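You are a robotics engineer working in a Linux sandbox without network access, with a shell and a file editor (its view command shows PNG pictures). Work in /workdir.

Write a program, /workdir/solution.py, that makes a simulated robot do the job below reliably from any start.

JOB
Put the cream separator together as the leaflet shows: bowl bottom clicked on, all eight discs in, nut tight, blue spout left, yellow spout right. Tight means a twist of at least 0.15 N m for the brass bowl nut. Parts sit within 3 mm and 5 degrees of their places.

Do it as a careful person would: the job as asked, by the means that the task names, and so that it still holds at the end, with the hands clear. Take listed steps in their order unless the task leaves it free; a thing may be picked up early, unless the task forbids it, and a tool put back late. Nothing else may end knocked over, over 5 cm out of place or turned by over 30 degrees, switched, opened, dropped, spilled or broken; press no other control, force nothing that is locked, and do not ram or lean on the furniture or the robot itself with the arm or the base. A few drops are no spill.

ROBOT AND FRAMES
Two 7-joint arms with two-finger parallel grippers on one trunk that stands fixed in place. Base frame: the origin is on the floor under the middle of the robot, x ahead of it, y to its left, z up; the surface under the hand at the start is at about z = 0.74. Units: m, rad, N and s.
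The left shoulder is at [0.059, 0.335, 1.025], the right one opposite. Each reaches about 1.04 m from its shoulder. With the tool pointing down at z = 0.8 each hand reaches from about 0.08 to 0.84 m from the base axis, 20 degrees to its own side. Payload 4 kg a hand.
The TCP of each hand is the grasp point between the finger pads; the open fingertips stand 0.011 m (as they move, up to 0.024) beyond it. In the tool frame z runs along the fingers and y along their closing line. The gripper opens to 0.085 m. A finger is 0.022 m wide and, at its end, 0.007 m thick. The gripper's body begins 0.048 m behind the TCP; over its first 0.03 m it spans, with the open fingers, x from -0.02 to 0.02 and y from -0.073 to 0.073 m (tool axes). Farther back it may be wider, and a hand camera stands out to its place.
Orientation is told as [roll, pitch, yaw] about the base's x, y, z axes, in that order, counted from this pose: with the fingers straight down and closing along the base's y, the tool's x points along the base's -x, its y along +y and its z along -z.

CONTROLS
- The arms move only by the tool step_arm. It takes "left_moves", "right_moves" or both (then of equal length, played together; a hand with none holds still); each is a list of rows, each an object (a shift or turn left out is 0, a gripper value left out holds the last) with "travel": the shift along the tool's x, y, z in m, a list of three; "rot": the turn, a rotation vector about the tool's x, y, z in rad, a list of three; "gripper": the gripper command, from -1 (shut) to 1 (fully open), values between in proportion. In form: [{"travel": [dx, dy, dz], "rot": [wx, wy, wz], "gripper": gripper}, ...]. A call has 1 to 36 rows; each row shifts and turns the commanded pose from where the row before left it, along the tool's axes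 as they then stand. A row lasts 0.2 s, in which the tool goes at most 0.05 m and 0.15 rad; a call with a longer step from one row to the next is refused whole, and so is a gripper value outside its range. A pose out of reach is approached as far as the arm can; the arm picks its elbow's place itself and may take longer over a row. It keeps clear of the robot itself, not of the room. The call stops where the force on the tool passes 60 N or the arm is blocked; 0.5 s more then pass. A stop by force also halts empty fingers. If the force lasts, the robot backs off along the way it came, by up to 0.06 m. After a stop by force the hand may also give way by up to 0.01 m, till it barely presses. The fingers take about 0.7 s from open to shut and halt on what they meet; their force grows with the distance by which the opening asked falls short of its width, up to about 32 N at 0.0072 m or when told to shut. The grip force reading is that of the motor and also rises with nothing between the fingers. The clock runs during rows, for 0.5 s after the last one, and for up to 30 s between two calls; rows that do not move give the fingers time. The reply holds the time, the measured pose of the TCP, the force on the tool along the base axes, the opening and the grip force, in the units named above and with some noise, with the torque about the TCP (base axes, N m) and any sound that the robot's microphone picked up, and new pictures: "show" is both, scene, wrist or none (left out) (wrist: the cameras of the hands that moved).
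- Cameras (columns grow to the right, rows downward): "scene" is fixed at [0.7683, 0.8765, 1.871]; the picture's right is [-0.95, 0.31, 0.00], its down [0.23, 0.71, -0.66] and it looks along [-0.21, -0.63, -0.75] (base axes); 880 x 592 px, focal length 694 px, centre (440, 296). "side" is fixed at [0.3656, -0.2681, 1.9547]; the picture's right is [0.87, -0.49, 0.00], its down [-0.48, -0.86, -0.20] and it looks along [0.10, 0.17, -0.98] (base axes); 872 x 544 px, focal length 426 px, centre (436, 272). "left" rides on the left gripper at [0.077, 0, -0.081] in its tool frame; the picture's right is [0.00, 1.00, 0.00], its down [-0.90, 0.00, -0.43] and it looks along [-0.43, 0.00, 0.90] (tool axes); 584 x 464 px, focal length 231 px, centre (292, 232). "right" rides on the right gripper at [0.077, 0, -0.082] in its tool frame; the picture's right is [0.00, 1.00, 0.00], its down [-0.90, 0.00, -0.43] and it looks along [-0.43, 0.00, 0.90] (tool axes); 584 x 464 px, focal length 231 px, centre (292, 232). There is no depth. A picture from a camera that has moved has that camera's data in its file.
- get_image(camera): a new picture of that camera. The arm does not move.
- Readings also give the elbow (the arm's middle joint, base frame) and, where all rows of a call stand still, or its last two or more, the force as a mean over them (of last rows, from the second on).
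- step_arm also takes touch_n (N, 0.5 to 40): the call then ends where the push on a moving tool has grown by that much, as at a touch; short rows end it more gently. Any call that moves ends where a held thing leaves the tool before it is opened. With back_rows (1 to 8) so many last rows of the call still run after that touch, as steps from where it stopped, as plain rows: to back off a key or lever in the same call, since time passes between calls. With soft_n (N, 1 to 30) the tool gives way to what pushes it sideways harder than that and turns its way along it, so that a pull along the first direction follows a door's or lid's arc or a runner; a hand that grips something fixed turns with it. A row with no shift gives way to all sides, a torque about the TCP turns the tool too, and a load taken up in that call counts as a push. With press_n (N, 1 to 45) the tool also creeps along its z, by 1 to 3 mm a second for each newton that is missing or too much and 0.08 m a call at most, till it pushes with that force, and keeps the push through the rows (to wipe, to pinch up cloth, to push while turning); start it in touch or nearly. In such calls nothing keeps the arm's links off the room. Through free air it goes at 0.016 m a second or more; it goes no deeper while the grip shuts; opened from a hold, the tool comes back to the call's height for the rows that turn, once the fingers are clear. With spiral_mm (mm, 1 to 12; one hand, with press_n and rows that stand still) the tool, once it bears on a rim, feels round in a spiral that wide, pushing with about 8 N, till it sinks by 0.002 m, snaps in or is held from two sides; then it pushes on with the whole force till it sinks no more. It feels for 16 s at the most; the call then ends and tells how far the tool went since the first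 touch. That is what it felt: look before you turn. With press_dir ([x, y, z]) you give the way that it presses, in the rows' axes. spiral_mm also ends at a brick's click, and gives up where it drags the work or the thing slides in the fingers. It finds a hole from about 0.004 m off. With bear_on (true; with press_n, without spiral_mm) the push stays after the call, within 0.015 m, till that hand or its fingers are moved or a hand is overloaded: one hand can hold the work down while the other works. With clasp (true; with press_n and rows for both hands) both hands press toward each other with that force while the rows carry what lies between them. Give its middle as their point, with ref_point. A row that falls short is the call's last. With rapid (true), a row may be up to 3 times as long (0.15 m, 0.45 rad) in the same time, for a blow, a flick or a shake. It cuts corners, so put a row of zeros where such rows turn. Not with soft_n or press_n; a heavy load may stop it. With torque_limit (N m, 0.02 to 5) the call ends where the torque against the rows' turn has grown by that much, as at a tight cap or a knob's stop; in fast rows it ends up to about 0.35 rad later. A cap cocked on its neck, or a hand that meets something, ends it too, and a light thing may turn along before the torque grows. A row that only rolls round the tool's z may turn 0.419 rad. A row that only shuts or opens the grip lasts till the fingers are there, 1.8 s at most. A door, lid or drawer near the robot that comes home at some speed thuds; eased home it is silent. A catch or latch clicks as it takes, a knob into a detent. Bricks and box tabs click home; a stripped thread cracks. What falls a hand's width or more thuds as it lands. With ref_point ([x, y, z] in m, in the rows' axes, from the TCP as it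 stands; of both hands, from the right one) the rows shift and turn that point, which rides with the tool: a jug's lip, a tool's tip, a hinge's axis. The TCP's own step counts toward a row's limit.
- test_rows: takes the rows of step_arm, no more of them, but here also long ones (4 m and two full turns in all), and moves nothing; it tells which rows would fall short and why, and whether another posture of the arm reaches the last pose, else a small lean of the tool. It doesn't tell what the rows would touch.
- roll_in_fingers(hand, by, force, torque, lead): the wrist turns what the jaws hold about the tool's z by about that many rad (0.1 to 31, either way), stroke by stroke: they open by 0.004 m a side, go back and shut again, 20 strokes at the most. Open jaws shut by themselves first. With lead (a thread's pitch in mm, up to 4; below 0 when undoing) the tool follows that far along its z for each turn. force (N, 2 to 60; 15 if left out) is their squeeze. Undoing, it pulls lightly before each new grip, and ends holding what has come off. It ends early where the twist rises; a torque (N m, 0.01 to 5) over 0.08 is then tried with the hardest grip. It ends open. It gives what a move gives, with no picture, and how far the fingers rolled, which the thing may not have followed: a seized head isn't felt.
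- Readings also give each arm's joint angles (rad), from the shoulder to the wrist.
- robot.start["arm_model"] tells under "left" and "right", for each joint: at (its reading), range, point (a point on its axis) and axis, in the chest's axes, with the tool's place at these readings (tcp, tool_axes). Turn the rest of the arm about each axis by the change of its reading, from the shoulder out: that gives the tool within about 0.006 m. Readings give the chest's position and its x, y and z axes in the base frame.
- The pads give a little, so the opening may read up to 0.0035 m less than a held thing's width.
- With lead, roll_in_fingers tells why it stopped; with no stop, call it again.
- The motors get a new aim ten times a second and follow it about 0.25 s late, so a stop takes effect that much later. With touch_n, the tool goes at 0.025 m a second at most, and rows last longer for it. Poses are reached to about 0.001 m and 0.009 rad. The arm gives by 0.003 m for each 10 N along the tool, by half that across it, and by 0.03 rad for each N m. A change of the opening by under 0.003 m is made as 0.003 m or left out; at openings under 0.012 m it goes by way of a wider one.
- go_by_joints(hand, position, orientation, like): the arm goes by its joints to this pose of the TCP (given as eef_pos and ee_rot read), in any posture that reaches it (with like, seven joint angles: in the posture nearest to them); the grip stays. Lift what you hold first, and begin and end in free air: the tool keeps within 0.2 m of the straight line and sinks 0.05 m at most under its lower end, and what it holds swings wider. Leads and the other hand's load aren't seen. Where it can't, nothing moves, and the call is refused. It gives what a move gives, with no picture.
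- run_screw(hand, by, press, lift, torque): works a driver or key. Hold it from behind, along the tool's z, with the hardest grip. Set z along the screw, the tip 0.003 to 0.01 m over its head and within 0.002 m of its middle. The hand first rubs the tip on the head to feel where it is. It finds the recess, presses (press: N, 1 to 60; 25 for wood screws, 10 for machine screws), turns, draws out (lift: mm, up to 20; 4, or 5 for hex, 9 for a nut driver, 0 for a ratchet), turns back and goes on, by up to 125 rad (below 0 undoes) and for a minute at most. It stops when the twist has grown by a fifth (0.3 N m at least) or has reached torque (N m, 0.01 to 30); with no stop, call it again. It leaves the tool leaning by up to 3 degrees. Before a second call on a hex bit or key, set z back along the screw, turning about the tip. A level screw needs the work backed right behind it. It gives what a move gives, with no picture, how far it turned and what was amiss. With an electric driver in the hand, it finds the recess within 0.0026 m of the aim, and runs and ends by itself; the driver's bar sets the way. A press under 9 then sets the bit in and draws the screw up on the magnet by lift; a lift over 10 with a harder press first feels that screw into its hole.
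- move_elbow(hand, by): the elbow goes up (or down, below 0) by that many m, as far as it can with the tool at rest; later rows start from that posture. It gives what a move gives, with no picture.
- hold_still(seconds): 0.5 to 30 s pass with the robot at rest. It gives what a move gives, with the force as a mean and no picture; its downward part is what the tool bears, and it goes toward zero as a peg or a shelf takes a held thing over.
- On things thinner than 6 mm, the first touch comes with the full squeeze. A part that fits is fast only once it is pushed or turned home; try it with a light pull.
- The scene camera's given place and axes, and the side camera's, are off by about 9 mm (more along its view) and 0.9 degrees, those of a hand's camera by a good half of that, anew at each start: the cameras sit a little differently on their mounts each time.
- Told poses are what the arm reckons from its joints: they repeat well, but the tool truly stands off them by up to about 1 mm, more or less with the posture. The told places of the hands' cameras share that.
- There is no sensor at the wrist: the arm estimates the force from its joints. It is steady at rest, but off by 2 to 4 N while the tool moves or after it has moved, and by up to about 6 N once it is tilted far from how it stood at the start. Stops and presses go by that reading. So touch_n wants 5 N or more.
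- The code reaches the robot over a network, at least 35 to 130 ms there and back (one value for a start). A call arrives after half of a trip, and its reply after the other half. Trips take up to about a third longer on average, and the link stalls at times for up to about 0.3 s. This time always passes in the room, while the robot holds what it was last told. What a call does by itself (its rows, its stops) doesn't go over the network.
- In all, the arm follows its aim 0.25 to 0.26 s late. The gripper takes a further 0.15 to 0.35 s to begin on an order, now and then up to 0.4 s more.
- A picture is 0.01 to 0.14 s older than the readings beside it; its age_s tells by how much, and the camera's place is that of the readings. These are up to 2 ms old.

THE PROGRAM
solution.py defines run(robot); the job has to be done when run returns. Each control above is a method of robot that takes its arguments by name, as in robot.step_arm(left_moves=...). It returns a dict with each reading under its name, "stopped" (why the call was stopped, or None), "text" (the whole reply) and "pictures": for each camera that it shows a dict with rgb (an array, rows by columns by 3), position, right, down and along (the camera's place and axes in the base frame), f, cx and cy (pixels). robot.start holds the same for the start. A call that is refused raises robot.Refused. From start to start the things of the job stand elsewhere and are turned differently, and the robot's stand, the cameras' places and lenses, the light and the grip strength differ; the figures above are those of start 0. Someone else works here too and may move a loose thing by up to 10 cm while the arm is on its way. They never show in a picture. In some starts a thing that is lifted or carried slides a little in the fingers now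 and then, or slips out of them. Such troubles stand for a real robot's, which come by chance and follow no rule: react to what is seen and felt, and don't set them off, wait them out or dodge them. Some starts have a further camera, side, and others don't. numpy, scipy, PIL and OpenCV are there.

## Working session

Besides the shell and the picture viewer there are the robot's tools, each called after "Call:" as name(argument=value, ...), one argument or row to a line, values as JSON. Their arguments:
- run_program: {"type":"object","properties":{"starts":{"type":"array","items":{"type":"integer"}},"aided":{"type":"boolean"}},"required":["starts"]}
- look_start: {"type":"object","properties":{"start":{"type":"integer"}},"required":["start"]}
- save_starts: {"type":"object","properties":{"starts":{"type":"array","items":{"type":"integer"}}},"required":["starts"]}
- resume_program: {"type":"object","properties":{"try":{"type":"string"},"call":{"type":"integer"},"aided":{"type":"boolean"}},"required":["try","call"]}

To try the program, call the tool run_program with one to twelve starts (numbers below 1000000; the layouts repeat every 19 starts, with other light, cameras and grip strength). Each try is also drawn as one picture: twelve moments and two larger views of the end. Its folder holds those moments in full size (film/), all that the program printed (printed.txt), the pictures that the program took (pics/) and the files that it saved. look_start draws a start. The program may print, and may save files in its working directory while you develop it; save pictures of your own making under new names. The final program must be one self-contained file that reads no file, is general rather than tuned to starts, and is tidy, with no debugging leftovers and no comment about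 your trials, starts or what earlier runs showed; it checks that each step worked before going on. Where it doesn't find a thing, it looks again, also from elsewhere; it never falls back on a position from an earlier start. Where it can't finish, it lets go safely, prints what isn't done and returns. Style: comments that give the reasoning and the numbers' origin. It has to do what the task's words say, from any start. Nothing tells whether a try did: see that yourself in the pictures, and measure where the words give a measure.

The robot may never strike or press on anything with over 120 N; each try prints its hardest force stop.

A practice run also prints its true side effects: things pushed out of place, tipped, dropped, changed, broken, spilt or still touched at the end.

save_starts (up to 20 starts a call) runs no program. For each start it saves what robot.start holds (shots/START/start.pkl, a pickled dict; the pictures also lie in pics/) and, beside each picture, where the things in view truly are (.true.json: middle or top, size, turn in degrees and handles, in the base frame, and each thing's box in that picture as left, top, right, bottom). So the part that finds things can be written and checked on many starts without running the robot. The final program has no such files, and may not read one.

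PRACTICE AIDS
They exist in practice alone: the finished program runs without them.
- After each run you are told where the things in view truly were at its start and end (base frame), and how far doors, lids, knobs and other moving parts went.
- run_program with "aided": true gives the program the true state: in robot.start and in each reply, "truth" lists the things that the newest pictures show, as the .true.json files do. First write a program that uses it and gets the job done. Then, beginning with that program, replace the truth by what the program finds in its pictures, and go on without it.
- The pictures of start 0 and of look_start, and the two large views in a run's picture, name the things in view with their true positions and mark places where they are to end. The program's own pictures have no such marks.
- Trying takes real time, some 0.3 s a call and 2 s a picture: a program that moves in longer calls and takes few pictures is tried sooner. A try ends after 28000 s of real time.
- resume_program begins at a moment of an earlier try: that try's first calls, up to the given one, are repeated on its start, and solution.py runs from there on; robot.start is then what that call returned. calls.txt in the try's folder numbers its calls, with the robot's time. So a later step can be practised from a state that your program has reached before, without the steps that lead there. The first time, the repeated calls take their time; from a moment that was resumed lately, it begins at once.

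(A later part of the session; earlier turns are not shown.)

```bash
cd /workdir; cut -c1-200 runs/018_start32/dev.txt
```

```text
[60|80] survey [(array([-2.8,  1.4,  4.9]), array([-3.9, -1.9, -2. ])), (array([ 0.4,  4. , -5.3]), array([0.9, 5.5, 1.2]))] missing [] propped ['rubber ring'] base [536.3 -31.  740. ] n 22
[60|92] BOWL BOTTOM right c3.4 (0.629,0.026,0.777 f-100 l32) (0.529,-0.044,0.869 f59 l80) seat
[78|97]   inspect v12 no truth
[90|110]   fingers 0.51 v13 no truth op 16.0
[90|111]   held right c1.8 (0.630,0.025,0.812 f-99 l31) (0.536,-0.054,0.873 f91 l86) seat
[98|123]   fingers 0.50 v14 no truth op 16.0
[98|123]   host 0.00 moved [0. 0.] at [536.3 -31. ]
[103|129]   lower TOUCH [ 1.3  0.9 88.7] [ 3.1  3.7 -0.5]
[105|132]   lower TOUCH [ 1.4  2.1 79.3] [3.8 4.3 0.6]
[111|142]   SPIRAL [ 1.   3.  63.2] stopped in row 2 (right hand): it sank and bears again, or is held fro
[124|154]   host 0.73 moved [0.9 0.5] at [537.2 -30.5]
[136|168]      ['heard: snap']
[138|171]   click
[139|173]   check 0.68 v16 off [-0.7 -0.2  1.6] tilt 0.1 seat no truth
[139|174] RUBBER RING left c0.7 (0.600,0.305,0.770 f15 l40) (0.506,-0.048,0.844 f-45 l45) seat
[148|184]   inspect v18 err [-0.7 -1.5 -1.9] tilt 7.1/8
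[159|196]   fingers 0.77 v19 err [ 0.3 -0.1 -0.7] tilt 11.8/9 op 4.1
[159|196]   held left c0.8 (0.602,0.304,0.806 f15 l38) (0.508,-0.050,0.843 f-44 l50) seat
[163|203]   fingers 0.73 v20 err [-0.3 -0.5 -0.9] tilt 0.6/3 op 4.1
[163|203]   host 0.51 moved [-0.5 -0.1] at [536.7 -30.6]
[171|215]   lower  [ 0.1 -0.7 87.8] [-0.6  1.   0.9]
[173|218]   lower TOUCH [ 0.6 -1.  80. ] [-1.4  0.6  1.7]
[179|225]   check 0.75 v21 off [-0.4 -0.1  2.6] tilt 1.1 seat err [-1.3  0.4 -3.5] tilt 0.0/5
[179|226] DISC left c0.4 (0.467,0.046,0.786 f-15 l0) (0.537,-0.031,0.872 f-59 l0) seat
[184|230]   inspect v22 err [-1.1 -0.3 -0. ] tilt 0.0/0
[193|239]   fingers 0.65 v23 err [-1.1 -0.6 -0.1] tilt 1.2/0 op 25.5
[193|240]   held left c0.4 (0.467,0.045,0.821 f-14 l0) (0.536,-0.031,0.872 f-14 l1) seat
[197|244]   fingers 0.69 v24 err [-1.4 -1.  -0.6] tilt 0.4/1 op 25.5
[197|244]   host 0.76 moved [-0.4 -0.5] at [536.3 -31.1]
[206|256]   lower  [-0.   0.2 95.7] [ 0.   1.2 -1.3]
[208|258]   lower  [-0.   0.4 86. ] [-0.4  0.7 -0.6]
[213|262]   check 0.68 v25 off [ 0.4  0.4 -0.9] tilt 1.1 seat err [-1.7 -1.1  0. ] tilt 0.0/0
[213|263] DISC left c0.4 (0.373,0.088,0.786 f-59 l0) (0.536,-0.031,0.872 f-59 l0) seat
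[216|266]   inspect v26 err [-1.5 -0.6  0. ] tilt 0.0/0
[225|274]   fingers 0.73 v27 err [-0.8 -0.4 -0.1] tilt 1.1/0 op 24.1
[225|275]   held left c0.4 (0.374,0.089,0.821 f-59 l0) (0.536,-0.031,0.872 f-59 l1) seat
[228|280]   fingers 0.77 v28 err [-1.4 -0.3  0.2] tilt 0.4/1 op 24.1
[228|280]   host 0.73 moved [0.3 0.6] at [536.6 -30.5]
[237|294]   lower  [ 0.1  0.2 95.8] [0.  1.8 0.2]
[239|297]   lower  [ 0.1  0.1 85.8] [-0.4  2.1 -0.4]
[244|302]   check 0.66 v29 off [ 0.2 -0.  -0.6] tilt 0.5 seat err [-1.4 -0.5  0. ] tilt 0.0/0
[244|303] DISC left c0.3 (0.455,0.191,0.786 f0 l0) (0.537,-0.031,0.875 f-59 l0) seat
[247|305]   inspect v30 err [-0.2 -0.6 -0. ] tilt 0.0/0
[255|313]   fingers 0.74 v31 err [-1.4 -0.9  0. ] tilt 1.2/0 op 24.1
[255|314]   held left c0.4 (0.456,0.192,0.821 f0 l0) (0.536,-0.031,0.875 f-59 l0) seat
[259|320]   fingers 0.77 v32 err [-0.7 -0.1 -0.4] tilt 0.1/1 op 24.1
[259|320]   host 0.69 moved [ 0.1 -0.1] at [536.7 -30.7]
[267|336]   lower  [ 0.3 -0.  99.5] [ 1.  -1.9  1.2]
[269|342]   lower  [ 0.7  0.1 89.3] [ 0.6 -1.3  4.4]
[274|349]   check 0.73 v33 off [0.2 0.  0.1] tilt 0.6 seat err [-1.3 -0.7  0. ] tilt 0.0/0
[274|350]   CANNOT follow right ['(0.341,0.177,0.891 f45 l0)', '(0.341,0.177,0.786 f45 l0)', '(0.341,0.177,0.821 f45 l0)', '(0.537,-0.031,1.020 f15 l0)', '(0.537,-0.031,0.975 f15 l0)', '(0.537,-0.031,
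[274|351] DISC left c0.2 (0.341,0.177,0.786 f-15 l0) (0.537,-0.031,0.881 f-59 l0) seat
[278|354]   inspect v34 err [-0.7 -0.4  0. ] tilt 0.0/0
[286|363]   fingers 0.68 v35 err [-0.9 -0.7 -0.3] tilt 1.1/0 op 25.5
[286|363]   held left c0.2 (0.341,0.177,0.821 f-14 l0) (0.536,-0.030,0.881 f-14 l0) seat
[290|368]   fingers 0.68 v36 err [-0.9 -1.1  0.2] tilt 0.5/1 op 25.5
[290|368]   host 0.74 moved [-0.6 -0.3] at [536.1 -31. ]
[297|381]   lower  [ -0.2   0.2 105. ] [ 1.7 -0.4 -1. ]
[299|387]   lower  [-0.4  0.2 95.3] [0.3 0.2 4. ]
[304|395]   check 0.66 v37 off [ 0.1 -0.3  0. ] tilt 0.3 seat err [-1.9  0.   0. ] tilt 0.0/0
[304|396] DISC left c0.1 (0.428,0.283,0.786 f0 l0) (0.536,-0.031,0.887 f-59 l0) seat
[307|399]   inspect v38 err [-1.1 -0.3 -0. ] tilt 0.0/0
[317|409]   fingers 0.69 v39 err [-1.  -1.1 -0.4] tilt 1.0/0 op 25.5
[317|410]   held left c0.2 (0.429,0.283,0.821 f0 l0) (0.536,-0.031,0.887 f-60 l0) seat
[321|419]   fingers 0.75 v40 err [-0.5 -0.8 -0.3] tilt 0.3/1 op 25.5
[321|419]   host 0.70 moved [0.7 0.4] at [536.8 -30.6]
[327|433]   lower  [ -0.2  -0.3 110.9] [0.6 0.7 0.2]
[329|441]   lower  [  0.4  -0.9 101.3] [0.3 1.4 4.4]
[335|451]   check 0.64 v41 off [-0.1 -0.8 -0.4] tilt 0.9 seat err [-1.2  0.4  0. ] tilt 0.0/0
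[335|454]   CANNOT follow right ['(0.335,0.270,0.891 f45 l0)', '(0.335,0.270,0.786 f45 l0)', '(0.335,0.270,0.821 f45 l0)', '(0.335,0.270,0.841 f45 l0)', '(0.537,-0.031,0.995 f15 l0)', '(0.537,-0.031,0
[335|454] DISC left c0.4 (0.335,0.270,0.786 f0 l0) (0.537,-0.031,0.893 f-59 l0) seat
[338|458]   inspect v42 err [-0.8  0.1  0. ] tilt 0.0/0
[346|471]   fingers 0.64 v43 err [-0.7 -0.5 -0.6] tilt 1.2/0 op 25.5
[346|471]   held left c0.2 (0.335,0.270,0.821 f0 l0) (0.536,-0.030,0.893 f-59 l1) seat
[350|477]   fingers 0.77 v44 err [-1.3 -0.4 -0.2] tilt 0.3/1 op 25.5
[350|477]   host 0.72 moved [0.4 0.1] at [537.2 -30.4]
[357|487]   lower  [ -0.   -0.  116.9] [-0.8  0.7  0.3]
[359|492]   lower  [  0.5  -0.9 107.1] [-1.7  2.   5.8]
[365|501]   check 0.59 v45 off [-0.3 -0.8  0.2] tilt 0.7 seat err [-0.8 -0.4  0. ] tilt 0.0/0
[365|501] DISC left c0.4 (0.325,0.422,0.786 f0 l0) (0.537,-0.030,0.899 f-59 l0) seat
[369|505]   inspect v46 err [-0.4 -0.2 -0. ] tilt 0.0/0
[379|515]   fingers 0.72 v47 err [-0.3 -0.4 -0.5] tilt 1.4/0 op 24.5
[379|515]   held left c0.2 (0.327,0.422,0.821 f0 l0) (0.537,-0.030,0.899 f-60 l1) seat
[384|522]   fingers 0.77 v48 err [-1.2 -0.8 -0.5] tilt 0.4/1 op 24.5
[384|522]   host 0.67 moved [-0.9 -0.2] at [536.4 -30.6]
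[390|532]   lower  [  0.5  -0.  122.7] [1.7 1.5 0.6]
[393|540]   lower  [  0.7   0.4 112.8] [1.8 0.6 4.8]
[397|548]   check 0.62 v49 off [-0.1 -0.  -0.4] tilt 0.5 seat err [-1.6 -0.6  0. ] tilt 0.0/0
[397|548] DISC left c0.1 (0.428,0.468,0.786 f0 l0) (0.536,-0.031,0.905 f-59 l0) seat
[401|551]   inspect v50 err [ 0.3 -1.1 -0. ] tilt 0.0/0
[409|556]   fingers 0.73 v51 err [-0.3 -0.6  0.4] tilt 0.9/0 op 25.2
[409|557]   held left c0.2 (0.429,0.467,0.821 f0 l0) (0.537,-0.031,0.905 f-59 l0) seat
[414|562]   fingers 0.77 v52 err [-1.3 -0.5 -0.8] tilt 0.6/1 op 25.2
[414|562]   host 0.66 moved [ 0.2 -0.1] at [536.6 -30.7]
[420|568]   lower  [  0.3   0.  129. ] [-0.9  1.1  0.2]
[422|573]   lower  [  1.2   0.4 118.9] [-0.5  1.3  5.1]
[427|582]   check 0.64 v53 off [ 0.2 -0.2 -0.8] tilt 0.6 seat err [-1.4 -0.7  0. ] tilt 0.0/0
[427|582] TOP DISC left c0.1 (0.642,0.197,0.789 f0 l0) (0.537,-0.031,0.914 f-59 l0) seat
[430|584]   inspect v54 err [-1.4 -0.8 -0. ] tilt 0.0/0
[442|595]   fingers 0.72 v55 err [-0.3 -0.8 -0.2] tilt 0.6/0 op 25.8
[442|596]   held left c0.2 (0.643,0.197,0.824 f0 l0) (0.536,-0.030,0.913 f-59 l0) seat
[445|602]   fingers 0.76 v56 err [-1.2 -0.6  0.2] tilt 0.5/1 op 25.8
[445|602]   host 0.62 moved [-0.  -0.1] at [536.6 -30.8]
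[450|615]   lower  [  0.5   0.  135. ] [-1.9  0.7  0.2]
[453|623]   lower  [  1.3   0.2 124.5] [-2.1  1.8  6.1]
[458|632]   check 0.78 v57 off [ 0.4  0.2 -0.4] tilt 0.6 seat err [-1.4 -0.8  1. ] tilt 0.0/0
[458|633] HOOD left c0.6 (0.717,0.009,0.843 f-30 l12) (0.534,-0.027,0.923 f-59 l12) seat
[460|635]   inspect v58 err [-1.8 -1.1 -0. ] tilt 0.0/0
[472|645]   fingers 0.65 v59 err [-1.9 -0.3 -1.1] tilt 0.1/0 op 33.3
[472|646]   held left c0.4 (0.718,0.009,0.878 f-30 l11) (0.532,-0.028,0.925 f-30 l11) seat
[477|653]   fingers 0.65 v60 err [-2.   0.  -1.6] tilt 0.2/0 op 33.3
[477|653]   host 0.49 moved [1.8 1.3] at [538.3 -29.5]
[484|662]   lower  [-0.2  0.3 90.9] [ 1.1  1.2 -2. ]
[486|673]   lower  [-0.8 -0.5 78.5] [-1.7  0.3  0.2]
[490|680]   check 0.71 v61 off [-1.1 -1.1 -1.6] tilt 0.3 seat err [-0.7  0.5  0.5] tilt 0.0/0
[490|680] NUT left c0.0 (0.499,0.114,0.765 f0 l0) (0.538,-0.029,0.941 f-59 l0) seat
[493|682]   inspect v62 no truth
[502|689]   fingers 0.59 v63 no truth op 27.9
[502|690]   held left c0.0 (0.500,0.114,0.800 f0 l0) (0.538,-0.030,0.946 f-59 l5) seat
[505|694]   fingers 0.68 v64 no truth op 27.9
[505|695]   host 0.54 moved [-1.7 -1.3] at [536.6 -30.8]
[510|704]   lower  [  0.    0.4 173.7] [-0.8  3.5 -1.6]
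[572|921]      ['fingers rolled: 12.566']
[635|1123]      ['fingers rolled: 12.566']
[693|1330]      ['fingers rolled: 10.437', 'stopped: the twist at the wrist rose to the torque asked for']
[696|1333]   check 0.54 v65 off [ 0.1 -0.1 -1.6] tilt 0.3 seat no truth
[696|1335]   CANNOT follow right ['(0.458,-0.228,0.945 f-42 l0)', '(0.458,-0.228,0.840 f-42 l0)', '(0.458,-0.228,0.875 f-42 l0)', '(0.480,-0.031,1.076 f89 l0)', '(0.480,-0.031,1.031 f89 l0)', '(0.480,
[696|1336]   CANNOT follow right ['(0.470,-0.244,0.945 f-62 l0)', '(0.470,-0.244,0.840 f-62 l0)', '(0.470,-0.244,0.875 f-62 l0)', '(0.483,-0.011,1.076 f70 l0)', '(0.483,-0.011,1.031 f70 l0)', '(0.483,
[696|1336]   CANNOT follow right ['(0.442,-0.217,0.945 f-22 l0)', '(0.442,-0.217,0.840 f-22 l0)', '(0.442,-0.217,0.875 f-22 l0)', '(0.483,-0.050,1.076 f109 l0)', '(0.483,-0.050,1.031 f109 l0)', '(0.48
[696|1337]   CANNOT follow right ['(0.370,-0.295,0.945 f-62 l0)', '(0.370,-0.295,0.840 f-62 l0)', '(0.370,-0.295,0.875 f-62 l0)', '(0.370,-0.295,0.895 f-62 l0)', '(0.590,-0.050,1.106 f70 l0)', '(0.590
[696|1338]   CANNOT follow right ['(0.381,-0.311,0.945 f-42 l0)', '(0.381,-0.311,0.840 f-42 l0)', '(0.381,-0.311,0.875 f-42 l0)', '(0.381,-0.311,0.920 f-42 l0)', '(0.593,-0.031,1.076 f89 l0)', '(0.593
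[696|1339]   CANNOT follow right ['(0.476,-0.262,0.945 f-82 l0)', '(0.476,-0.262,0.840 f-82 l0)', '(0.476,-0.262,0.875 f-82 l0)', '(0.493,0.006,1.076 f49 l0)', '(0.493,0.006,1.031 f49 l0)', '(0.493,0.
[696|1346] BLUE SPOUT left c1.1 (0.373,-0.239,0.840 f-122 l0) (0.516,0.237,0.840 f39 l0) STOP
[705|1348]   inspect v66 err [ 15.9 -45.9  -0. ] tilt 0.0/0
[714|1355]   fingers 0.67 v67 err [ 16.  -45.7  -0.2] tilt 0.3/0 op 4.1
[714|1356]   held left c0.5 (0.373,-0.238,0.875 f-122 l0) (0.547,-0.086,0.900 f9 l0) seat
[719|1361]   fingers 0.66 v68 err [20.5 42.7 -0.4] tilt 0.2/0 op 4.1
[719|1361]   host 0.62 moved [-0.4 -0.2] at [536.2 -31. ]
[729|1372]   lower  [-0.3 -0.1 70. ] [ 0.3  1.6 -2.7]
[731|1375]   lower  [-0.2 -0.2 60.3] [-0.7  2.9  3.4]
[736|1381]   check 0.73 v69 off [-0.6 -0.1 -0.7] tilt 0.1 seat err [21.2 42.5  0. ] tilt 0.0/0
[736|1382]   CANNOT follow right ['(0.364,-0.523,0.885 f-62 l0)', '(0.364,-0.523,0.780 f-62 l0)', '(0.364,-0.523,0.815 f-62 l0)', '(0.589,-0.050,1.016 f70 l0)', '(0.589,-0.050,0.971 f70 l0)', '(0.589,
[736|1383]   CANNOT follow right ['(0.465,-0.471,0.885 f-62 l0)', '(0.465,-0.471,0.780 f-62 l0)', '(0.465,-0.471,0.815 f-62 l0)', '(0.483,-0.012,0.991 f70 l0)', '(0.483,-0.012,0.971 f70 l0)', '(0.483,
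[736|1383]   CANNOT follow right ['(0.359,-0.504,0.885 f-82 l0)', '(0.359,-0.504,0.780 f-82 l0)', '(0.359,-0.504,0.815 f-82 l0)', '(0.579,-0.067,1.016 f50 l0)', '(0.579,-0.067,0.971 f50 l0)', '(0.579,
[736|1384]   CANNOT follow right ['(0.453,-0.455,0.885 f-42 l0)', '(0.453,-0.455,0.780 f-42 l0)', '(0.453,-0.455,0.815 f-42 l0)', '(0.453,-0.455,0.835 f-42 l0)', '(0.480,-0.031,0.991 f90 l0)', '(0.480
[736|1385]   CANNOT follow right ['(0.376,-0.538,0.885 f-42 l0)', '(0.376,-0.538,0.780 f-42 l0)', '(0.376,-0.538,0.815 f-42 l0)', '(0.593,-0.031,1.016 f90 l0)', '(0.593,-0.031,0.971 f90 l0)', '(0.593,
[736|1385]   CANNOT follow right ['(0.471,-0.489,0.885 f-82 l0)', '(0.471,-0.489,0.780 f-82 l0)', '(0.471,-0.489,0.815 f-82 l0)', '(0.493,0.005,0.991 f50 l0)', '(0.493,0.005,0.971 f50 l0)', '(0.493,0.
[736|1388]   CANNOT follow right ['(0.417,-0.440,0.885 f-2 l0)', '(0.417,-0.440,0.780 f-2 l0)', '(0.417,-0.440,0.815 f-2 l0)', '(0.417,-0.440,1.015 f-2 l0)', '(0.424,0.230,0.965 f99 l0)', '(0.424,0.23
[736|1390]   CANNOT follow right ['(0.397,-0.443,0.885 f17 l0)', '(0.397,-0.443,0.780 f17 l0)', '(0.397,-0.443,0.815 f17 l0)', '(0.397,-0.443,1.015 f17 l0)', '(0.431,0.212,0.965 f119 l0)', '(0.431,0.2
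[736|1393]   CANNOT follow right ['(0.470,-0.509,0.885 f-102 l0)', '(0.470,-0.509,0.780 f-102 l0)', '(0.470,-0.509,0.815 f-102 l0)', '(0.470,-0.509,1.015 f-102 l0)', '(0.431,0.212,0.965 f119 l0)', '(0
[736|1395]   CANNOT follow right ['(0.471,-0.489,0.885 f-82 l0)', '(0.471,-0.489,0.780 f-82 l0)', '(0.471,-0.489,0.815 f-82 l0)', '(0.471,-0.489,0.925 f-82 l0)', '(0.444,0.197,1.015 f140 l0)', '(0.444
[736|1398]   CANNOT follow right ['(0.432,-0.551,0.885 f17 l0)', '(0.432,-0.551,0.780 f17 l0)', '(0.432,-0.551,0.815 f17 l0)', '(0.432,-0.551,1.015 f17 l0)', '(0.480,0.184,0.965 f0 l0)', '(0.480,0.184
[736|1400]   CANNOT follow right ['(0.412,-0.553,0.885 f-2 l0)', '(0.412,-0.553,0.780 f-2 l0)', '(0.412,-0.553,0.815 f-2 l0)', '(0.412,-0.553,0.890 f-2 l0)', '(0.461,0.187,1.015 f-20 l0)', '(0.461,0.1
[736|1400] !! yellow spout: no way found to bring the yellow spout to its place
[736|1401]   CANNOT follow right ['(0.364,-0.523,0.885 f-62 l0)', '(0.364,-0.523,0.780 f-62 l0)', '(0.364,-0.523,0.815 f-62 l0)', '(0.589,-0.050,1.016 f70 l0)', '(0.589,-0.050,0.971 f70 l0)', '(0.589,
[736|1402]   CANNOT follow right ['(0.465,-0.471,0.885 f-62 l0)', '(0.465,-0.471,0.780 f-62 l0)', '(0.465,-0.471,0.815 f-62 l0)', '(0.483,-0.012,0.991 f70 l0)', '(0.483,-0.012,0.971 f70 l0)', '(0.483,
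[736|1402]   CANNOT follow right ['(0.359,-0.504,0.885 f-82 l0)', '(0.359,-0.504,0.780 f-82 l0)', '(0.359,-0.504,0.815 f-82 l0)', '(0.579,-0.067,1.016 f50 l0)', '(0.579,-0.067,0.971 f50 l0)', '(0.579,
[736|1403]   CANNOT follow right ['(0.453,-0.455,0.885 f-42 l0)', '(0.453,-0.455,0.780 f-42 l0)', '(0.453,-0.455,0.815 f-42 l0)', '(0.453,-0.455,0.835 f-42 l0)', '(0.480,-0.031,0.991 f90 l0)', '(0.480
[736|1404]   CANNOT follow right ['(0.376,-0.538,0.885 f-42 l0)', '(0.376,-0.538,0.780 f-42 l0)', '(0.376,-0.538,0.815 f-42 l0)', '(0.593,-0.031,1.016 f90 l0)', '(0.593,-0.031,0.971 f90 l0)', '(0.593,
[736|1404]   CANNOT follow right ['(0.471,-0.489,0.885 f-82 l0)', '(0.471,-0.489,0.780 f-82 l0)', '(0.471,-0.489,0.815 f-82 l0)', '(0.493,0.005,0.991 f50 l0)', '(0.493,0.005,0.971 f50 l0)', '(0.493,0.
[736|1407]   CANNOT follow right ['(0.417,-0.440,0.885 f-2 l0)', '(0.417,-0.440,0.780 f-2 l0)', '(0.417,-0.440,0.815 f-2 l0)', '(0.417,-0.440,1.015 f-2 l0)', '(0.424,0.230,0.965 f99 l0)', '(0.424,0.23
[736|1410]   CANNOT follow right ['(0.397,-0.443,0.885 f17 l0)', '(0.397,-0.443,0.780 f17 l0)', '(0.397,-0.443,0.815 f17 l0)', '(0.397,-0.443,1.015 f17 l0)', '(0.431,0.212,0.965 f119 l0)', '(0.431,0.2
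[736|1412]   CANNOT follow right ['(0.470,-0.509,0.885 f-102 l0)', '(0.470,-0.509,0.780 f-102 l0)', '(0.470,-0.509,0.815 f-102 l0)', '(0.470,-0.509,1.015 f-102 l0)', '(0.431,0.212,0.965 f119 l0)', '(0
< truncated lines 165-169 >
...0.589,-0.050,0.971 f70 l0)', '(0.589,
[736|1421]   CANNOT follow right ['(0.465,-0.471,0.885 f-62 l0)', '(0.465,-0.471,0.780 f-62 l0)', '(0.465,-0.471,0.815 f-62 l0)', '(0.483,-0.012,0.991 f70 l0)', '(0.483,-0.012,0.971 f70 l0)', '(0.483,
[736|1422]   CANNOT follow right ['(0.359,-0.504,0.885 f-82 l0)', '(0.359,-0.504,0.780 f-82 l0)', '(0.359,-0.504,0.815 f-82 l0)', '(0.579,-0.067,1.016 f50 l0)', '(0.579,-0.067,0.971 f50 l0)', '(0.579,
[736|1423]   CANNOT follow right ['(0.453,-0.455,0.885 f-42 l0)', '(0.453,-0.455,0.780 f-42 l0)', '(0.453,-0.455,0.815 f-42 l0)', '(0.453,-0.455,0.835 f-42 l0)', '(0.480,-0.031,0.991 f90 l0)', '(0.480
[736|1423]   CANNOT follow right ['(0.376,-0.538,0.885 f-42 l0)', '(0.376,-0.538,0.780 f-42 l0)', '(0.376,-0.538,0.815 f-42 l0)', '(0.593,-0.031,1.016 f90 l0)', '(0.593,-0.031,0.971 f90 l0)', '(0.593,
[736|1424]   CANNOT follow right ['(0.471,-0.489,0.885 f-82 l0)', '(0.471,-0.489,0.780 f-82 l0)', '(0.471,-0.489,0.815 f-82 l0)', '(0.493,0.005,0.991 f50 l0)', '(0.493,0.005,0.971 f50 l0)', '(0.493,0.
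[736|1427]   CANNOT follow right ['(0.417,-0.440,0.885 f-2 l0)', '(0.417,-0.440,0.780 f-2 l0)', '(0.417,-0.440,0.815 f-2 l0)', '(0.417,-0.440,1.015 f-2 l0)', '(0.424,0.230,0.965 f99 l0)', '(0.424,0.23
[736|1429]   CANNOT follow right ['(0.397,-0.443,0.885 f17 l0)', '(0.397,-0.443,0.780 f17 l0)', '(0.397,-0.443,0.815 f17 l0)', '(0.397,-0.443,1.015 f17 l0)', '(0.431,0.212,0.965 f119 l0)', '(0.431,0.2
[736|1432]   CANNOT follow right ['(0.470,-0.509,0.885 f-102 l0)', '(0.470,-0.509,0.780 f-102 l0)', '(0.470,-0.509,0.815 f-102 l0)', '(0.470,-0.509,1.015 f-102 l0)', '(0.431,0.212,0.965 f119 l0)', '(0
[736|1434]   CANNOT follow right ['(0.471,-0.489,0.885 f-82 l0)', '(0.471,-0.489,0.780 f-82 l0)', '(0.471,-0.489,0.815 f-82 l0)', '(0.471,-0.489,0.925 f-82 l0)', '(0.444,0.197,1.015 f140 l0)', '(0.444
[736|1436]   CANNOT follow right ['(0.432,-0.551,0.885 f17 l0)', '(0.432,-0.551,0.780 f17 l0)', '(0.432,-0.551,0.815 f17 l0)', '(0.432,-0.551,1.015 f17 l0)', '(0.480,0.184,0.965 f0 l0)', '(0.480,0.184
[736|1439]   CANNOT follow right ['(0.412,-0.553,0.885 f-2 l0)', '(0.412,-0.553,0.780 f-2 l0)', '(0.412,-0.553,0.815 f-2 l0)', '(0.412,-0.553,0.890 f-2 l0)', '(0.461,0.187,1.015 f-20 l0)', '(0.461,0.1
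[736|1439] !! yellow spout: no way found to bring the yellow spout to its place
[736|1440]   CANNOT follow right ['(0.364,-0.523,0.885 f-62 l0)', '(0.364,-0.523,0.780 f-62 l0)', '(0.364,-0.523,0.815 f-62 l0)', '(0.589,-0.050,1.016 f70 l0)', '(0.589,-0.050,0.971 f70 l0)', '(0.589,
[736|1440]   CANNOT follow right ['(0.465,-0.471,0.885 f-62 l0)', '(0.465,-0.471,0.780 f-62 l0)', '(0.465,-0.471,0.815 f-62 l0)', '(0.483,-0.012,0.991 f70 l0)', '(0.483,-0.012,0.971 f70 l0)', '(0.483,
[736|1441]   CANNOT follow right ['(0.359,-0.504,0.885 f-82 l0)', '(0.359,-0.504,0.780 f-82 l0)', '(0.359,-0.504,0.815 f-82 l0)', '(0.579,-0.067,1.016 f50 l0)', '(0.579,-0.067,0.971 f50 l0)', '(0.579,
[736|1442]   CANNOT follow right ['(0.453,-0.455,0.885 f-42 l0)', '(0.453,-0.455,0.780 f-42 l0)', '(0.453,-0.455,0.815 f-42 l0)', '(0.453,-0.455,0.835 f-42 l0)', '(0.480,-0.031,0.991 f90 l0)', '(0.480
[736|1442]   CANNOT follow right ['(0.376,-0.538,0.885 f-42 l0)', '(0.376,-0.538,0.780 f-42 l0)', '(0.376,-0.538,0.815 f-42 l0)', '(0.593,-0.031,1.016 f90 l0)', '(0.593,-0.031,0.971 f90 l0)', '(0.593,
[736|1443]   CANNOT follow right ['(0.471,-0.489,0.885 f-82 l0)', '(0.471,-0.489,0.780 f-82 l0)', '(0.471,-0.489,0.815 f-82 l0)', '(0.493,0.005,0.991 f50 l0)', '(0.493,0.005,0.971 f50 l0)', '(0.493,0.
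[736|1446]   CANNOT follow right ['(0.417,-0.440,0.885 f-2 l0)', '(0.417,-0.440,0.780 f-2 l0)', '(0.417,-0.440,0.815 f-2 l0)', '(0.417,-0.440,1.015 f-2 l0)', '(0.424,0.230,0.965 f99 l0)', '(0.424,0.23
[736|1448]   CANNOT follow right ['(0.397,-0.443,0.885 f17 l0)', '(0.397,-0.443,0.780 f17 l0)', '(0.397,-0.443,0.815 f17 l0)', '(0.397,-0.443,1.015 f17 l0)', '(0.431,0.212,0.965 f119 l0)', '(0.431,0.2
[736|1450]   CANNOT follow right ['(0.470,-0.509,0.885 f-102 l0)', '(0.470,-0.509,0.780 f-102 l0)', '(0.470,-0.509,0.815 f-102 l0)', '(0.470,-0.509,1.015 f-102 l0)', '(0.431,0.212,0.965 f119 l0)', '(0
[736|1453]   CANNOT follow right ['(0.471,-0.489,0.885 f-82 l0)', '(0.471,-0.489,0.780 f-82 l0)', '(0.471,-0.489,0.815 f-82 l0)', '(0.471,-0.489,0.925 f-82 l0)', '(0.444,0.197,1.015 f140 l0)', '(0.444
[736|1456]   CANNOT follow right ['(0.432,-0.551,0.885 f17 l0)', '(0.432,-0.551,0.780 f17 l0)', '(0.432,-0.551,0.815 f17 l0)', '(0.432,-0.551,1.015 f17 l0)', '(0.480,0.184,0.965 f0 l0)', '(0.480,0.184
[736|1458]   CANNOT follow right ['(0.412,-0.553,0.885 f-2 l0)', '(0.412,-0.553,0.780 f-2 l0)', '(0.412,-0.553,0.815 f-2 l0)', '(0.412,-0.553,0.890 f-2 l0)', '(0.461,0.187,1.015 f-20 l0)', '(0.461,0.1
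[736|1458] !! yellow spout: no way found to bring the yellow spout to its place
[736|1459]   CANNOT follow right ['(0.364,-0.523,0.885 f-62 l0)', '(0.364,-0.523,0.780 f-62 l0)', '(0.364,-0.523,0.815 f-62 l0)', '(0.589,-0.050,1.016 f70 l0)', '(0.589,-0.050,0.971 f70 l0)', '(0.589,
[736|1459]   CANNOT follow right ['(0.465,-0.471,0.885 f-62 l0)', '(0.465,-0.471,0.780 f-62 l0)', '(0.465,-0.471,0.815 f-62 l0)', '(0.483,-0.012,0.991 f70 l0)', '(0.483,-0.012,0.971 f70 l0)', '(0.483,
[736|1460]   CANNOT follow right ['(0.359,-0.504,0.885 f-82 l0)', '(0.359,-0.504,0.780 f-82 l0)', '(0.359,-0.504,0.815 f-82 l0)', '(0.579,-0.067,1.016 f50 l0)', '(0.579,-0.067,0.971 f50 l0)', '(0.579,
[736|1461]   CANNOT follow right ['(0.453,-0.455,0.885 f-42 l0)', '(0.453,-0.455,0.780 f-42 l0)', '(0.453,-0.455,0.815 f-42 l0)', '(0.453,-0.455,0.835 f-42 l0)', '(0.480,-0.031,0.991 f90 l0)', '(0.480
[736|1462]   CANNOT follow right ['(0.376,-0.538,0.885 f-42 l0)', '(0.376,-0.538,0.780 f-42 l0)', '(0.376,-0.538,0.815 f-42 l0)', '(0.593,-0.031,1.016 f90 l0)', '(0.593,-0.031,0.971 f90 l0)', '(0.593,
[736|1462]   CANNOT follow right ['(0.471,-0.489,0.885 f-82 l0)', '(0.471,-0.489,0.780 f-82 l0)', '(0.471,-0.489,0.815 f-82 l0)', '(0.493,0.005,0.991 f50 l0)', '(0.493,0.005,0.971 f50 l0)', '(0.493,0.
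[736|1465]   CANNOT follow right ['(0.417,-0.440,0.885 f-2 l0)', '(0.417,-0.440,0.780 f-2 l0)', '(0.417,-0.440,0.815 f-2 l0)', '(0.417,-0.440,1.015 f-2 l0)', '(0.424,0.230,0.965 f99 l0)', '(0.424,0.23
[736|1467]   CANNOT follow right ['(0.397,-0.443,0.885 f17 l0)', '(0.397,-0.443,0.780 f17 l0)', '(0.397,-0.443,0.815 f17 l0)', '(0.397,-0.443,1.015 f17 l0)', '(0.431,0.212,0.965 f119 l0)', '(0.431,0.2
[736|1470]   CANNOT follow right ['(0.470,-0.509,0.885 f-102 l0)', '(0.470,-0.509,0.780 f-102 l0)', '(0.470,-0.509,0.815 f-102 l0)', '(0.470,-0.509,1.015 f-102 l0)', '(0.431,0.212,0.965 f119 l0)', '(0
[736|1472]   CANNOT follow right ['(0.471,-0.489,0.885 f-82 l0)', '(0.471,-0.489,0.780 f-82 l0)', '(0.471,-0.489,0.815 f-82 l0)', '(0.471,-0.489,0.925 f-82 l0)', '(0.444,0.197,1.015 f140 l0)', '(0.444
[736|1475]   CANNOT follow right ['(0.432,-0.551,0.885 f17 l0)', '(0.432,-0.551,0.780 f17 l0)', '(0.432,-0.551,0.815 f17 l0)', '(0.432,-0.551,1.015 f17 l0)', '(0.480,0.184,0.965 f0 l0)', '(0.480,0.184
[736|1477]   CANNOT follow right ['(0.412,-0.553,0.885 f-2 l0)', '(0.412,-0.553,0.780 f-2 l0)', '(0.412,-0.553,0.815 f-2 l0)', '(0.412,-0.553,0.890 f-2 l0)', '(0.461,0.187,1.015 f-20 l0)', '(0.461,0.1
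[736|1477] !! yellow spout: no way found to bring the yellow spout to its place
[736|1478]   CANNOT follow right ['(0.364,-0.523,0.885 f-62 l0)', '(0.364,-0.523,0.780 f-62 l0)', '(0.364,-0.523,0.815 f-62 l0)', '(0.589,-0.050,1.016 f70 l0)', '(0.589,-0.050,0.971 f70 l0)', '(0.589,
[736|1479]   CANNOT follow right ['(0.465,-0.471,0.885 f-62 l0)', '(0.465,-0.471,0.780 f-62 l0)', '(0.465,-0.471,0.815 f-62 l0)', '(0.483,-0.012,0.991 f70 l0)', '(0.483,-0.012,0.971 f70 l0)', '(0.483,
[736|1479]   CANNOT follow right ['(0.359,-0.504,0.885 f-82 l0)', '(0.359,-0.504,0.780 f-82 l0)', '(0.359,-0.504,0.815 f-82 l0)', '(0.579,-0.067,1.016 f50 l0)', '(0.579,-0.067,0.971 f50 l0)', '(0.579,
[736|1480]   CANNOT follow right ['(0.453,-0.455,0.885 f-42 l0)', '(0.453,-0.455,0.780 f-42 l0)', '(0.453,-0.455,0.815 f-42 l0)', '(0.453,-0.455,0.835 f-42 l0)', '(0.480,-0.031,0.991 f90 l0)', '(0.480
[736|1481]   CANNOT follow right ['(0.376,-0.538,0.885 f-42 l0)', '(0.376,-0.538,0.780 f-42 l0)', '(0.376,-0.538,0.815 f-42 l0)', '(0.593,-0.031,1.016 f90 l0)', '(0.593,-0.031,0.971 f90 l0)', '(0.593,
[736|1481]   CANNOT follow right ['(0.471,-0.489,0.885 f-82 l0)', '(0.471,-0.489,0.780 f-82 l0)', '(0.471,-0.489,0.815 f-82 l0)', '(0.493,0.005,0.991 f50 l0)', '(0.493,0.005,0.971 f50 l0)', '(0.493,0.
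[736|1484]   CANNOT follow right ['(0.417,-0.440,0.885 f-2 l0)', '(0.417,-0.440,0.780 f-2 l0)', '(0.417,-0.440,0.815 f-2 l0)', '(0.417,-0.440,1.015 f-2 l0)', '(0.424,0.230,0.965 f99 l0)', '(0.424,0.23
[736|1486]   CANNOT follow right ['(0.397,-0.443,0.885 f17 l0)', '(0.397,-0.443,0.780 f17 l0)', '(0.397,-0.443,0.815 f17 l0)', '(0.397,-0.443,1.015 f17 l0)', '(0.431,0.212,0.965 f119 l0)', '(0.431,0.2
[736|1489]   CANNOT follow right ['(0.470,-0.509,0.885 f-102 l0)', '(0.470,-0.509,0.780 f-102 l0)', '(0.470,-0.509,0.815 f-102 l0)', '(0.470,-0.509,1.015 f-102 l0)', '(0.431,0.212,0.965 f119 l0)', '(0
[736|1491]   CANNOT follow right ['(0.471,-0.489,0.885 f-82 l0)', '(0.471,-0.489,0.780 f-82 l0)', '(0.471,-0.489,0.815 f-82 l0)', '(0.471,-0.489,0.925 f-82 l0)', '(0.444,0.197,1.015 f140 l0)', '(0.444
[736|1493]   CANNOT follow right ['(0.432,-0.551,0.885 f17 l0)', '(0.432,-0.551,0.780 f17 l0)', '(0.432,-0.551,0.815 f17 l0)', '(0.432,-0.551,1.015 f17 l0)', '(0.480,0.184,0.965 f0 l0)', '(0.480,0.184
[736|1496]   CANNOT follow right ['(0.412,-0.553,0.885 f-2 l0)', '(0.412,-0.553,0.780 f-2 l0)', '(0.412,-0.553,0.815 f-2 l0)', '(0.412,-0.553,0.890 f-2 l0)', '(0.461,0.187,1.015 f-20 l0)', '(0.461,0.1
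[736|1496] !! yellow spout: no way found to bring the yellow spout to its place
[736|1497]   CANNOT follow right ['(0.364,-0.523,0.885 f-62 l0)', '(0.364,-0.523,0.780 f-62 l0)', '(0.364,-0.523,0.815 f-62 l0)', '(0.589,-0.050,1.016 f70 l0)', '(0.589,-0.050,0.971 f70 l0)', '(0.589,
[736|1497]   CANNOT follow right ['(0.465,-0.471,0.885 f-62 l0)', '(0.465,-0.471,0.780 f-62 l0)', '(0.465,-0.471,0.815 f-62 l0)', '(0.483,-0.012,0.991 f70 l0)', '(0.483,-0.012,0.971 f70 l0)', '(0.483,
[736|1498]   CANNOT follow right ['(0.359,-0.504,0.885 f-82 l0)', '(0.359,-0.504,0.780 f-82 l0)', '(0.359,-0.504,0.815 f-82 l0)', '(0.579,-0.067,1.016 f50 l0)', '(0.579,-0.067,0.971 f50 l0)', '(0.579,
[736|1499]   CANNOT follow right ['(0.453,-0.455,0.885 f-42 l0)', '(0.453,-0.455,0.780 f-42 l0)', '(0.453,-0.455,0.815 f-42 l0)', '(0.453,-0.455,0.835 f-42 l0)', '(0.480,-0.031,0.991 f90 l0)', '(0.480
[736|1500]   CANNOT follow right ['(0.376,-0.538,0.885 f-42 l0)', '(0.376,-0.538,0.780 f-42 l0)', '(0.376,-0.538,0.815 f-42 l0)', '(0.593,-0.031,1.016 f90 l0)', '(0.593,-0.031,0.971 f90 l0)', '(0.593,
[736|1500]   CANNOT follow right ['(0.471,-0.489,0.885 f-82 l0)', '(0.471,-0.489,0.780 f-82 l0)', '(0.471,-0.489,0.815 f-82 l0)', '(0.493,0.005,0.991 f50 l0)', '(0.493,0.005,0.971 f50 l0)', '(0.493,0.
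[736|1503]   CANNOT follow right ['(0.417,-0.440,0.885 f-2 l0)', '(0.417,-0.440,0.780 f-2 l0)', '(0.417,-0.440,0.815 f-2 l0)', '(0.417,-0.440,1.015 f-2 l0)', '(0.424,0.230,0.965 f99 l0)', '(0.424,0.23
[736|1505]   CANNOT follow right ['(0.397,-0.443,0.885 f17 l0)', '(0.397,-0.443,0.780 f17 l0)', '(0.397,-0.443,0.815 f17 l0)', '(0.397,-0.443,1.015 f17 l0)', '(0.431,0.212,0.965 f119 l0)', '(0.431,0.2
[736|1507]   CANNOT follow right ['(0.470,-0.509,0.885 f-102 l0)', '(0.470,-0.509,0.780 f-102 l0)', '(0.470,-0.509,0.815 f-102 l0)', '(0.470,-0.509,1.015 f-102 l0)', '(0.431,0.212,0.965 f119 l0)', '(0
[736|1510]   CANNOT follow right ['(0.471,-0.489,0.885 f-82 l0)', '(0.471,-0.489,0.780 f-82 l0)', '(0.471,-0.489,0.815 f-82 l0)', '(0.471,-0.489,0.925 f-82 l0)', '(0.444,0.197,1.015 f140 l0)', '(0.444
[736|1512]   CANNOT follow right ['(0.432,-0.551,0.885 f17 l0)', '(0.432,-0.551,0.780 f17 l0)', '(0.432,-0.551,0.815 f17 l0)', '(0.432,-0.551,1.015 f17 l0)', '(0.480,0.184,0.965 f0 l0)', '(0.480,0.184
[736|1515]   CANNOT follow right ['(0.412,-0.553,0.885 f-2 l0)', '(0.412,-0.553,0.780 f-2 l0)', '(0.412,-0.553,0.815 f-2 l0)', '(0.412,-0.553,0.890 f-2 l0)', '(0.461,0.187,1.015 f-20 l0)', '(0.461,0.1
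[736|1515] !! yellow spout: no way found to bring the yellow spout to its place
[736|1516]   CANNOT follow right ['(0.364,-0.523,0.885 f-62 l0)', '(0.364,-0.523,0.780 f-62 l0)', '(0.364,-0.523,0.815 f-62 l0)', '(0.589,-0.050,1.016 f70 l0)', '(0.589,-0.050,0.971 f70 l0)', '(0.589,
[736|1516]   CANNOT follow right ['(0.465,-0.471,0.885 f-62 l0)', '(0.465,-0.471,0.780 f-62 l0)', '(0.465,-0.471,0.815 f-62 l0)', '(0.483,-0.012,0.991 f70 l0)', '(0.483,-0.012,0.971 f70 l0)', '(0.483,
[736|1517]   CANNOT follow right ['(0.359,-0.504,0.885 f-82 l0)', '(0.359,-0.504,0.780 f-82 l0)', '(0.359,-0.504,0.815 f-82 l0)', '(0.579,-0.067,1.016 f50 l0)', '(0.579,-0.067,0.971 f50 l0)', '(0.579,
[736|1518]   CANNOT follow right ['(0.453,-0.455,0.885 f-42 l0)', '(0.453,-0.455,0.780 f-42 l0)', '(0.453,-0.455,0.815 f-42 l0)', '(0.453,-0.455,0.835 f-42 l0)', '(0.480,-0.031,0.991 f90 l0)', '(0.480
[736|1518]   CANNOT follow right ['(0.376,-0.538,0.885 f-42 l0)', '(0.376,-0.538,0.780 f-42 l0)', '(0.376,-0.538,0.815 f-42 l0)', '(0.593,-0.031,1.016 f90 l0)', '(0.593,-0.031,0.971 f90 l0)', '(0.593,
[736|1519]   CANNOT follow right ['(0.471,-0.489,0.885 f-82 l0)', '(0.471,-0.489,0.780 f-82 l0)', '(0.471,-0.489,0.815 f-82 l0)', '(0.493,0.005,0.991 f50 l0)', '(0.493,0.005,0.971 f50 l0)', '(0.493,0.
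[736|1522]   CANNOT follow right ['(0.417,-0.440,0.885 f-2 l0)', '(0.417,-0.440,0.780 f-2 l0)', '(0.417,-0.440,0.815 f-2 l0)', '(0.417,-0.440,1.015 f-2 l0)', '(0.424,0.230,0.965 f99 l0)', '(0.424,0.23
[736|1524]   CANNOT follow right ['(0.397,-0.443,0.885 f17 l0)', '(0.397,-0.443,0.780 f17 l0)', '(0.397,-0.443,0.815 f17 l0)', '(0.397,-0.443,1.015 f17 l0)', '(0.431,0.212,0.965 f119 l0)', '(0.431,0.2
[736|1526]   CANNOT follow right ['(0.470,-0.509,0.885 f-102 l0)', '(0.470,-0.509,0.780 f-102 l0)', '(0.470,-0.509,0.815 f-102 l0)', '(0.470,-0.509,1.015 f-102 l0)', '(0.431,0.212,0.965 f119 l0)', '(0
[736|1529]   CANNOT follow right ['(0.471,-0.489,0.885 f-82 l0)', '(0.471,-0.489,0.780 f-82 l0)', '(0.471,-0.489,0.815 f-82 l0)', '(0.471,-0.489,0.925 f-82 l0)', '(0.444,0.197,1.015 f140 l0)', '(0.444
[736|1531]   CANNOT follow right ['(0.432,-0.551,0.885 f17 l0)', '(0.432,-0.551,0.780 f17 l0)', '(0.432,-0.551,0.815 f17 l0)', '(0.432,-0.551,1.015 f17 l0)', '(0.480,0.184,0.965 f0 l0)', '(0.480,0.184
[736|1534]   CANNOT follow right ['(0.412,-0.553,0.885 f-2 l0)', '(0.412,-0.553,0.780 f-2 l0)', '(0.412,-0.553,0.815 f-2 l0)', '(0.412,-0.553,0.890 f-2 l0)', '(0.461,0.187,1.015 f-20 l0)', '(0.461,0.1
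[736|1534] !! yellow spout: no way found to bring the yellow spout to its place
[736|1534] !! Gave up: the yellow spout wouldn't go in. Not done: yellow spout, float chamber, float, tank, plug
```

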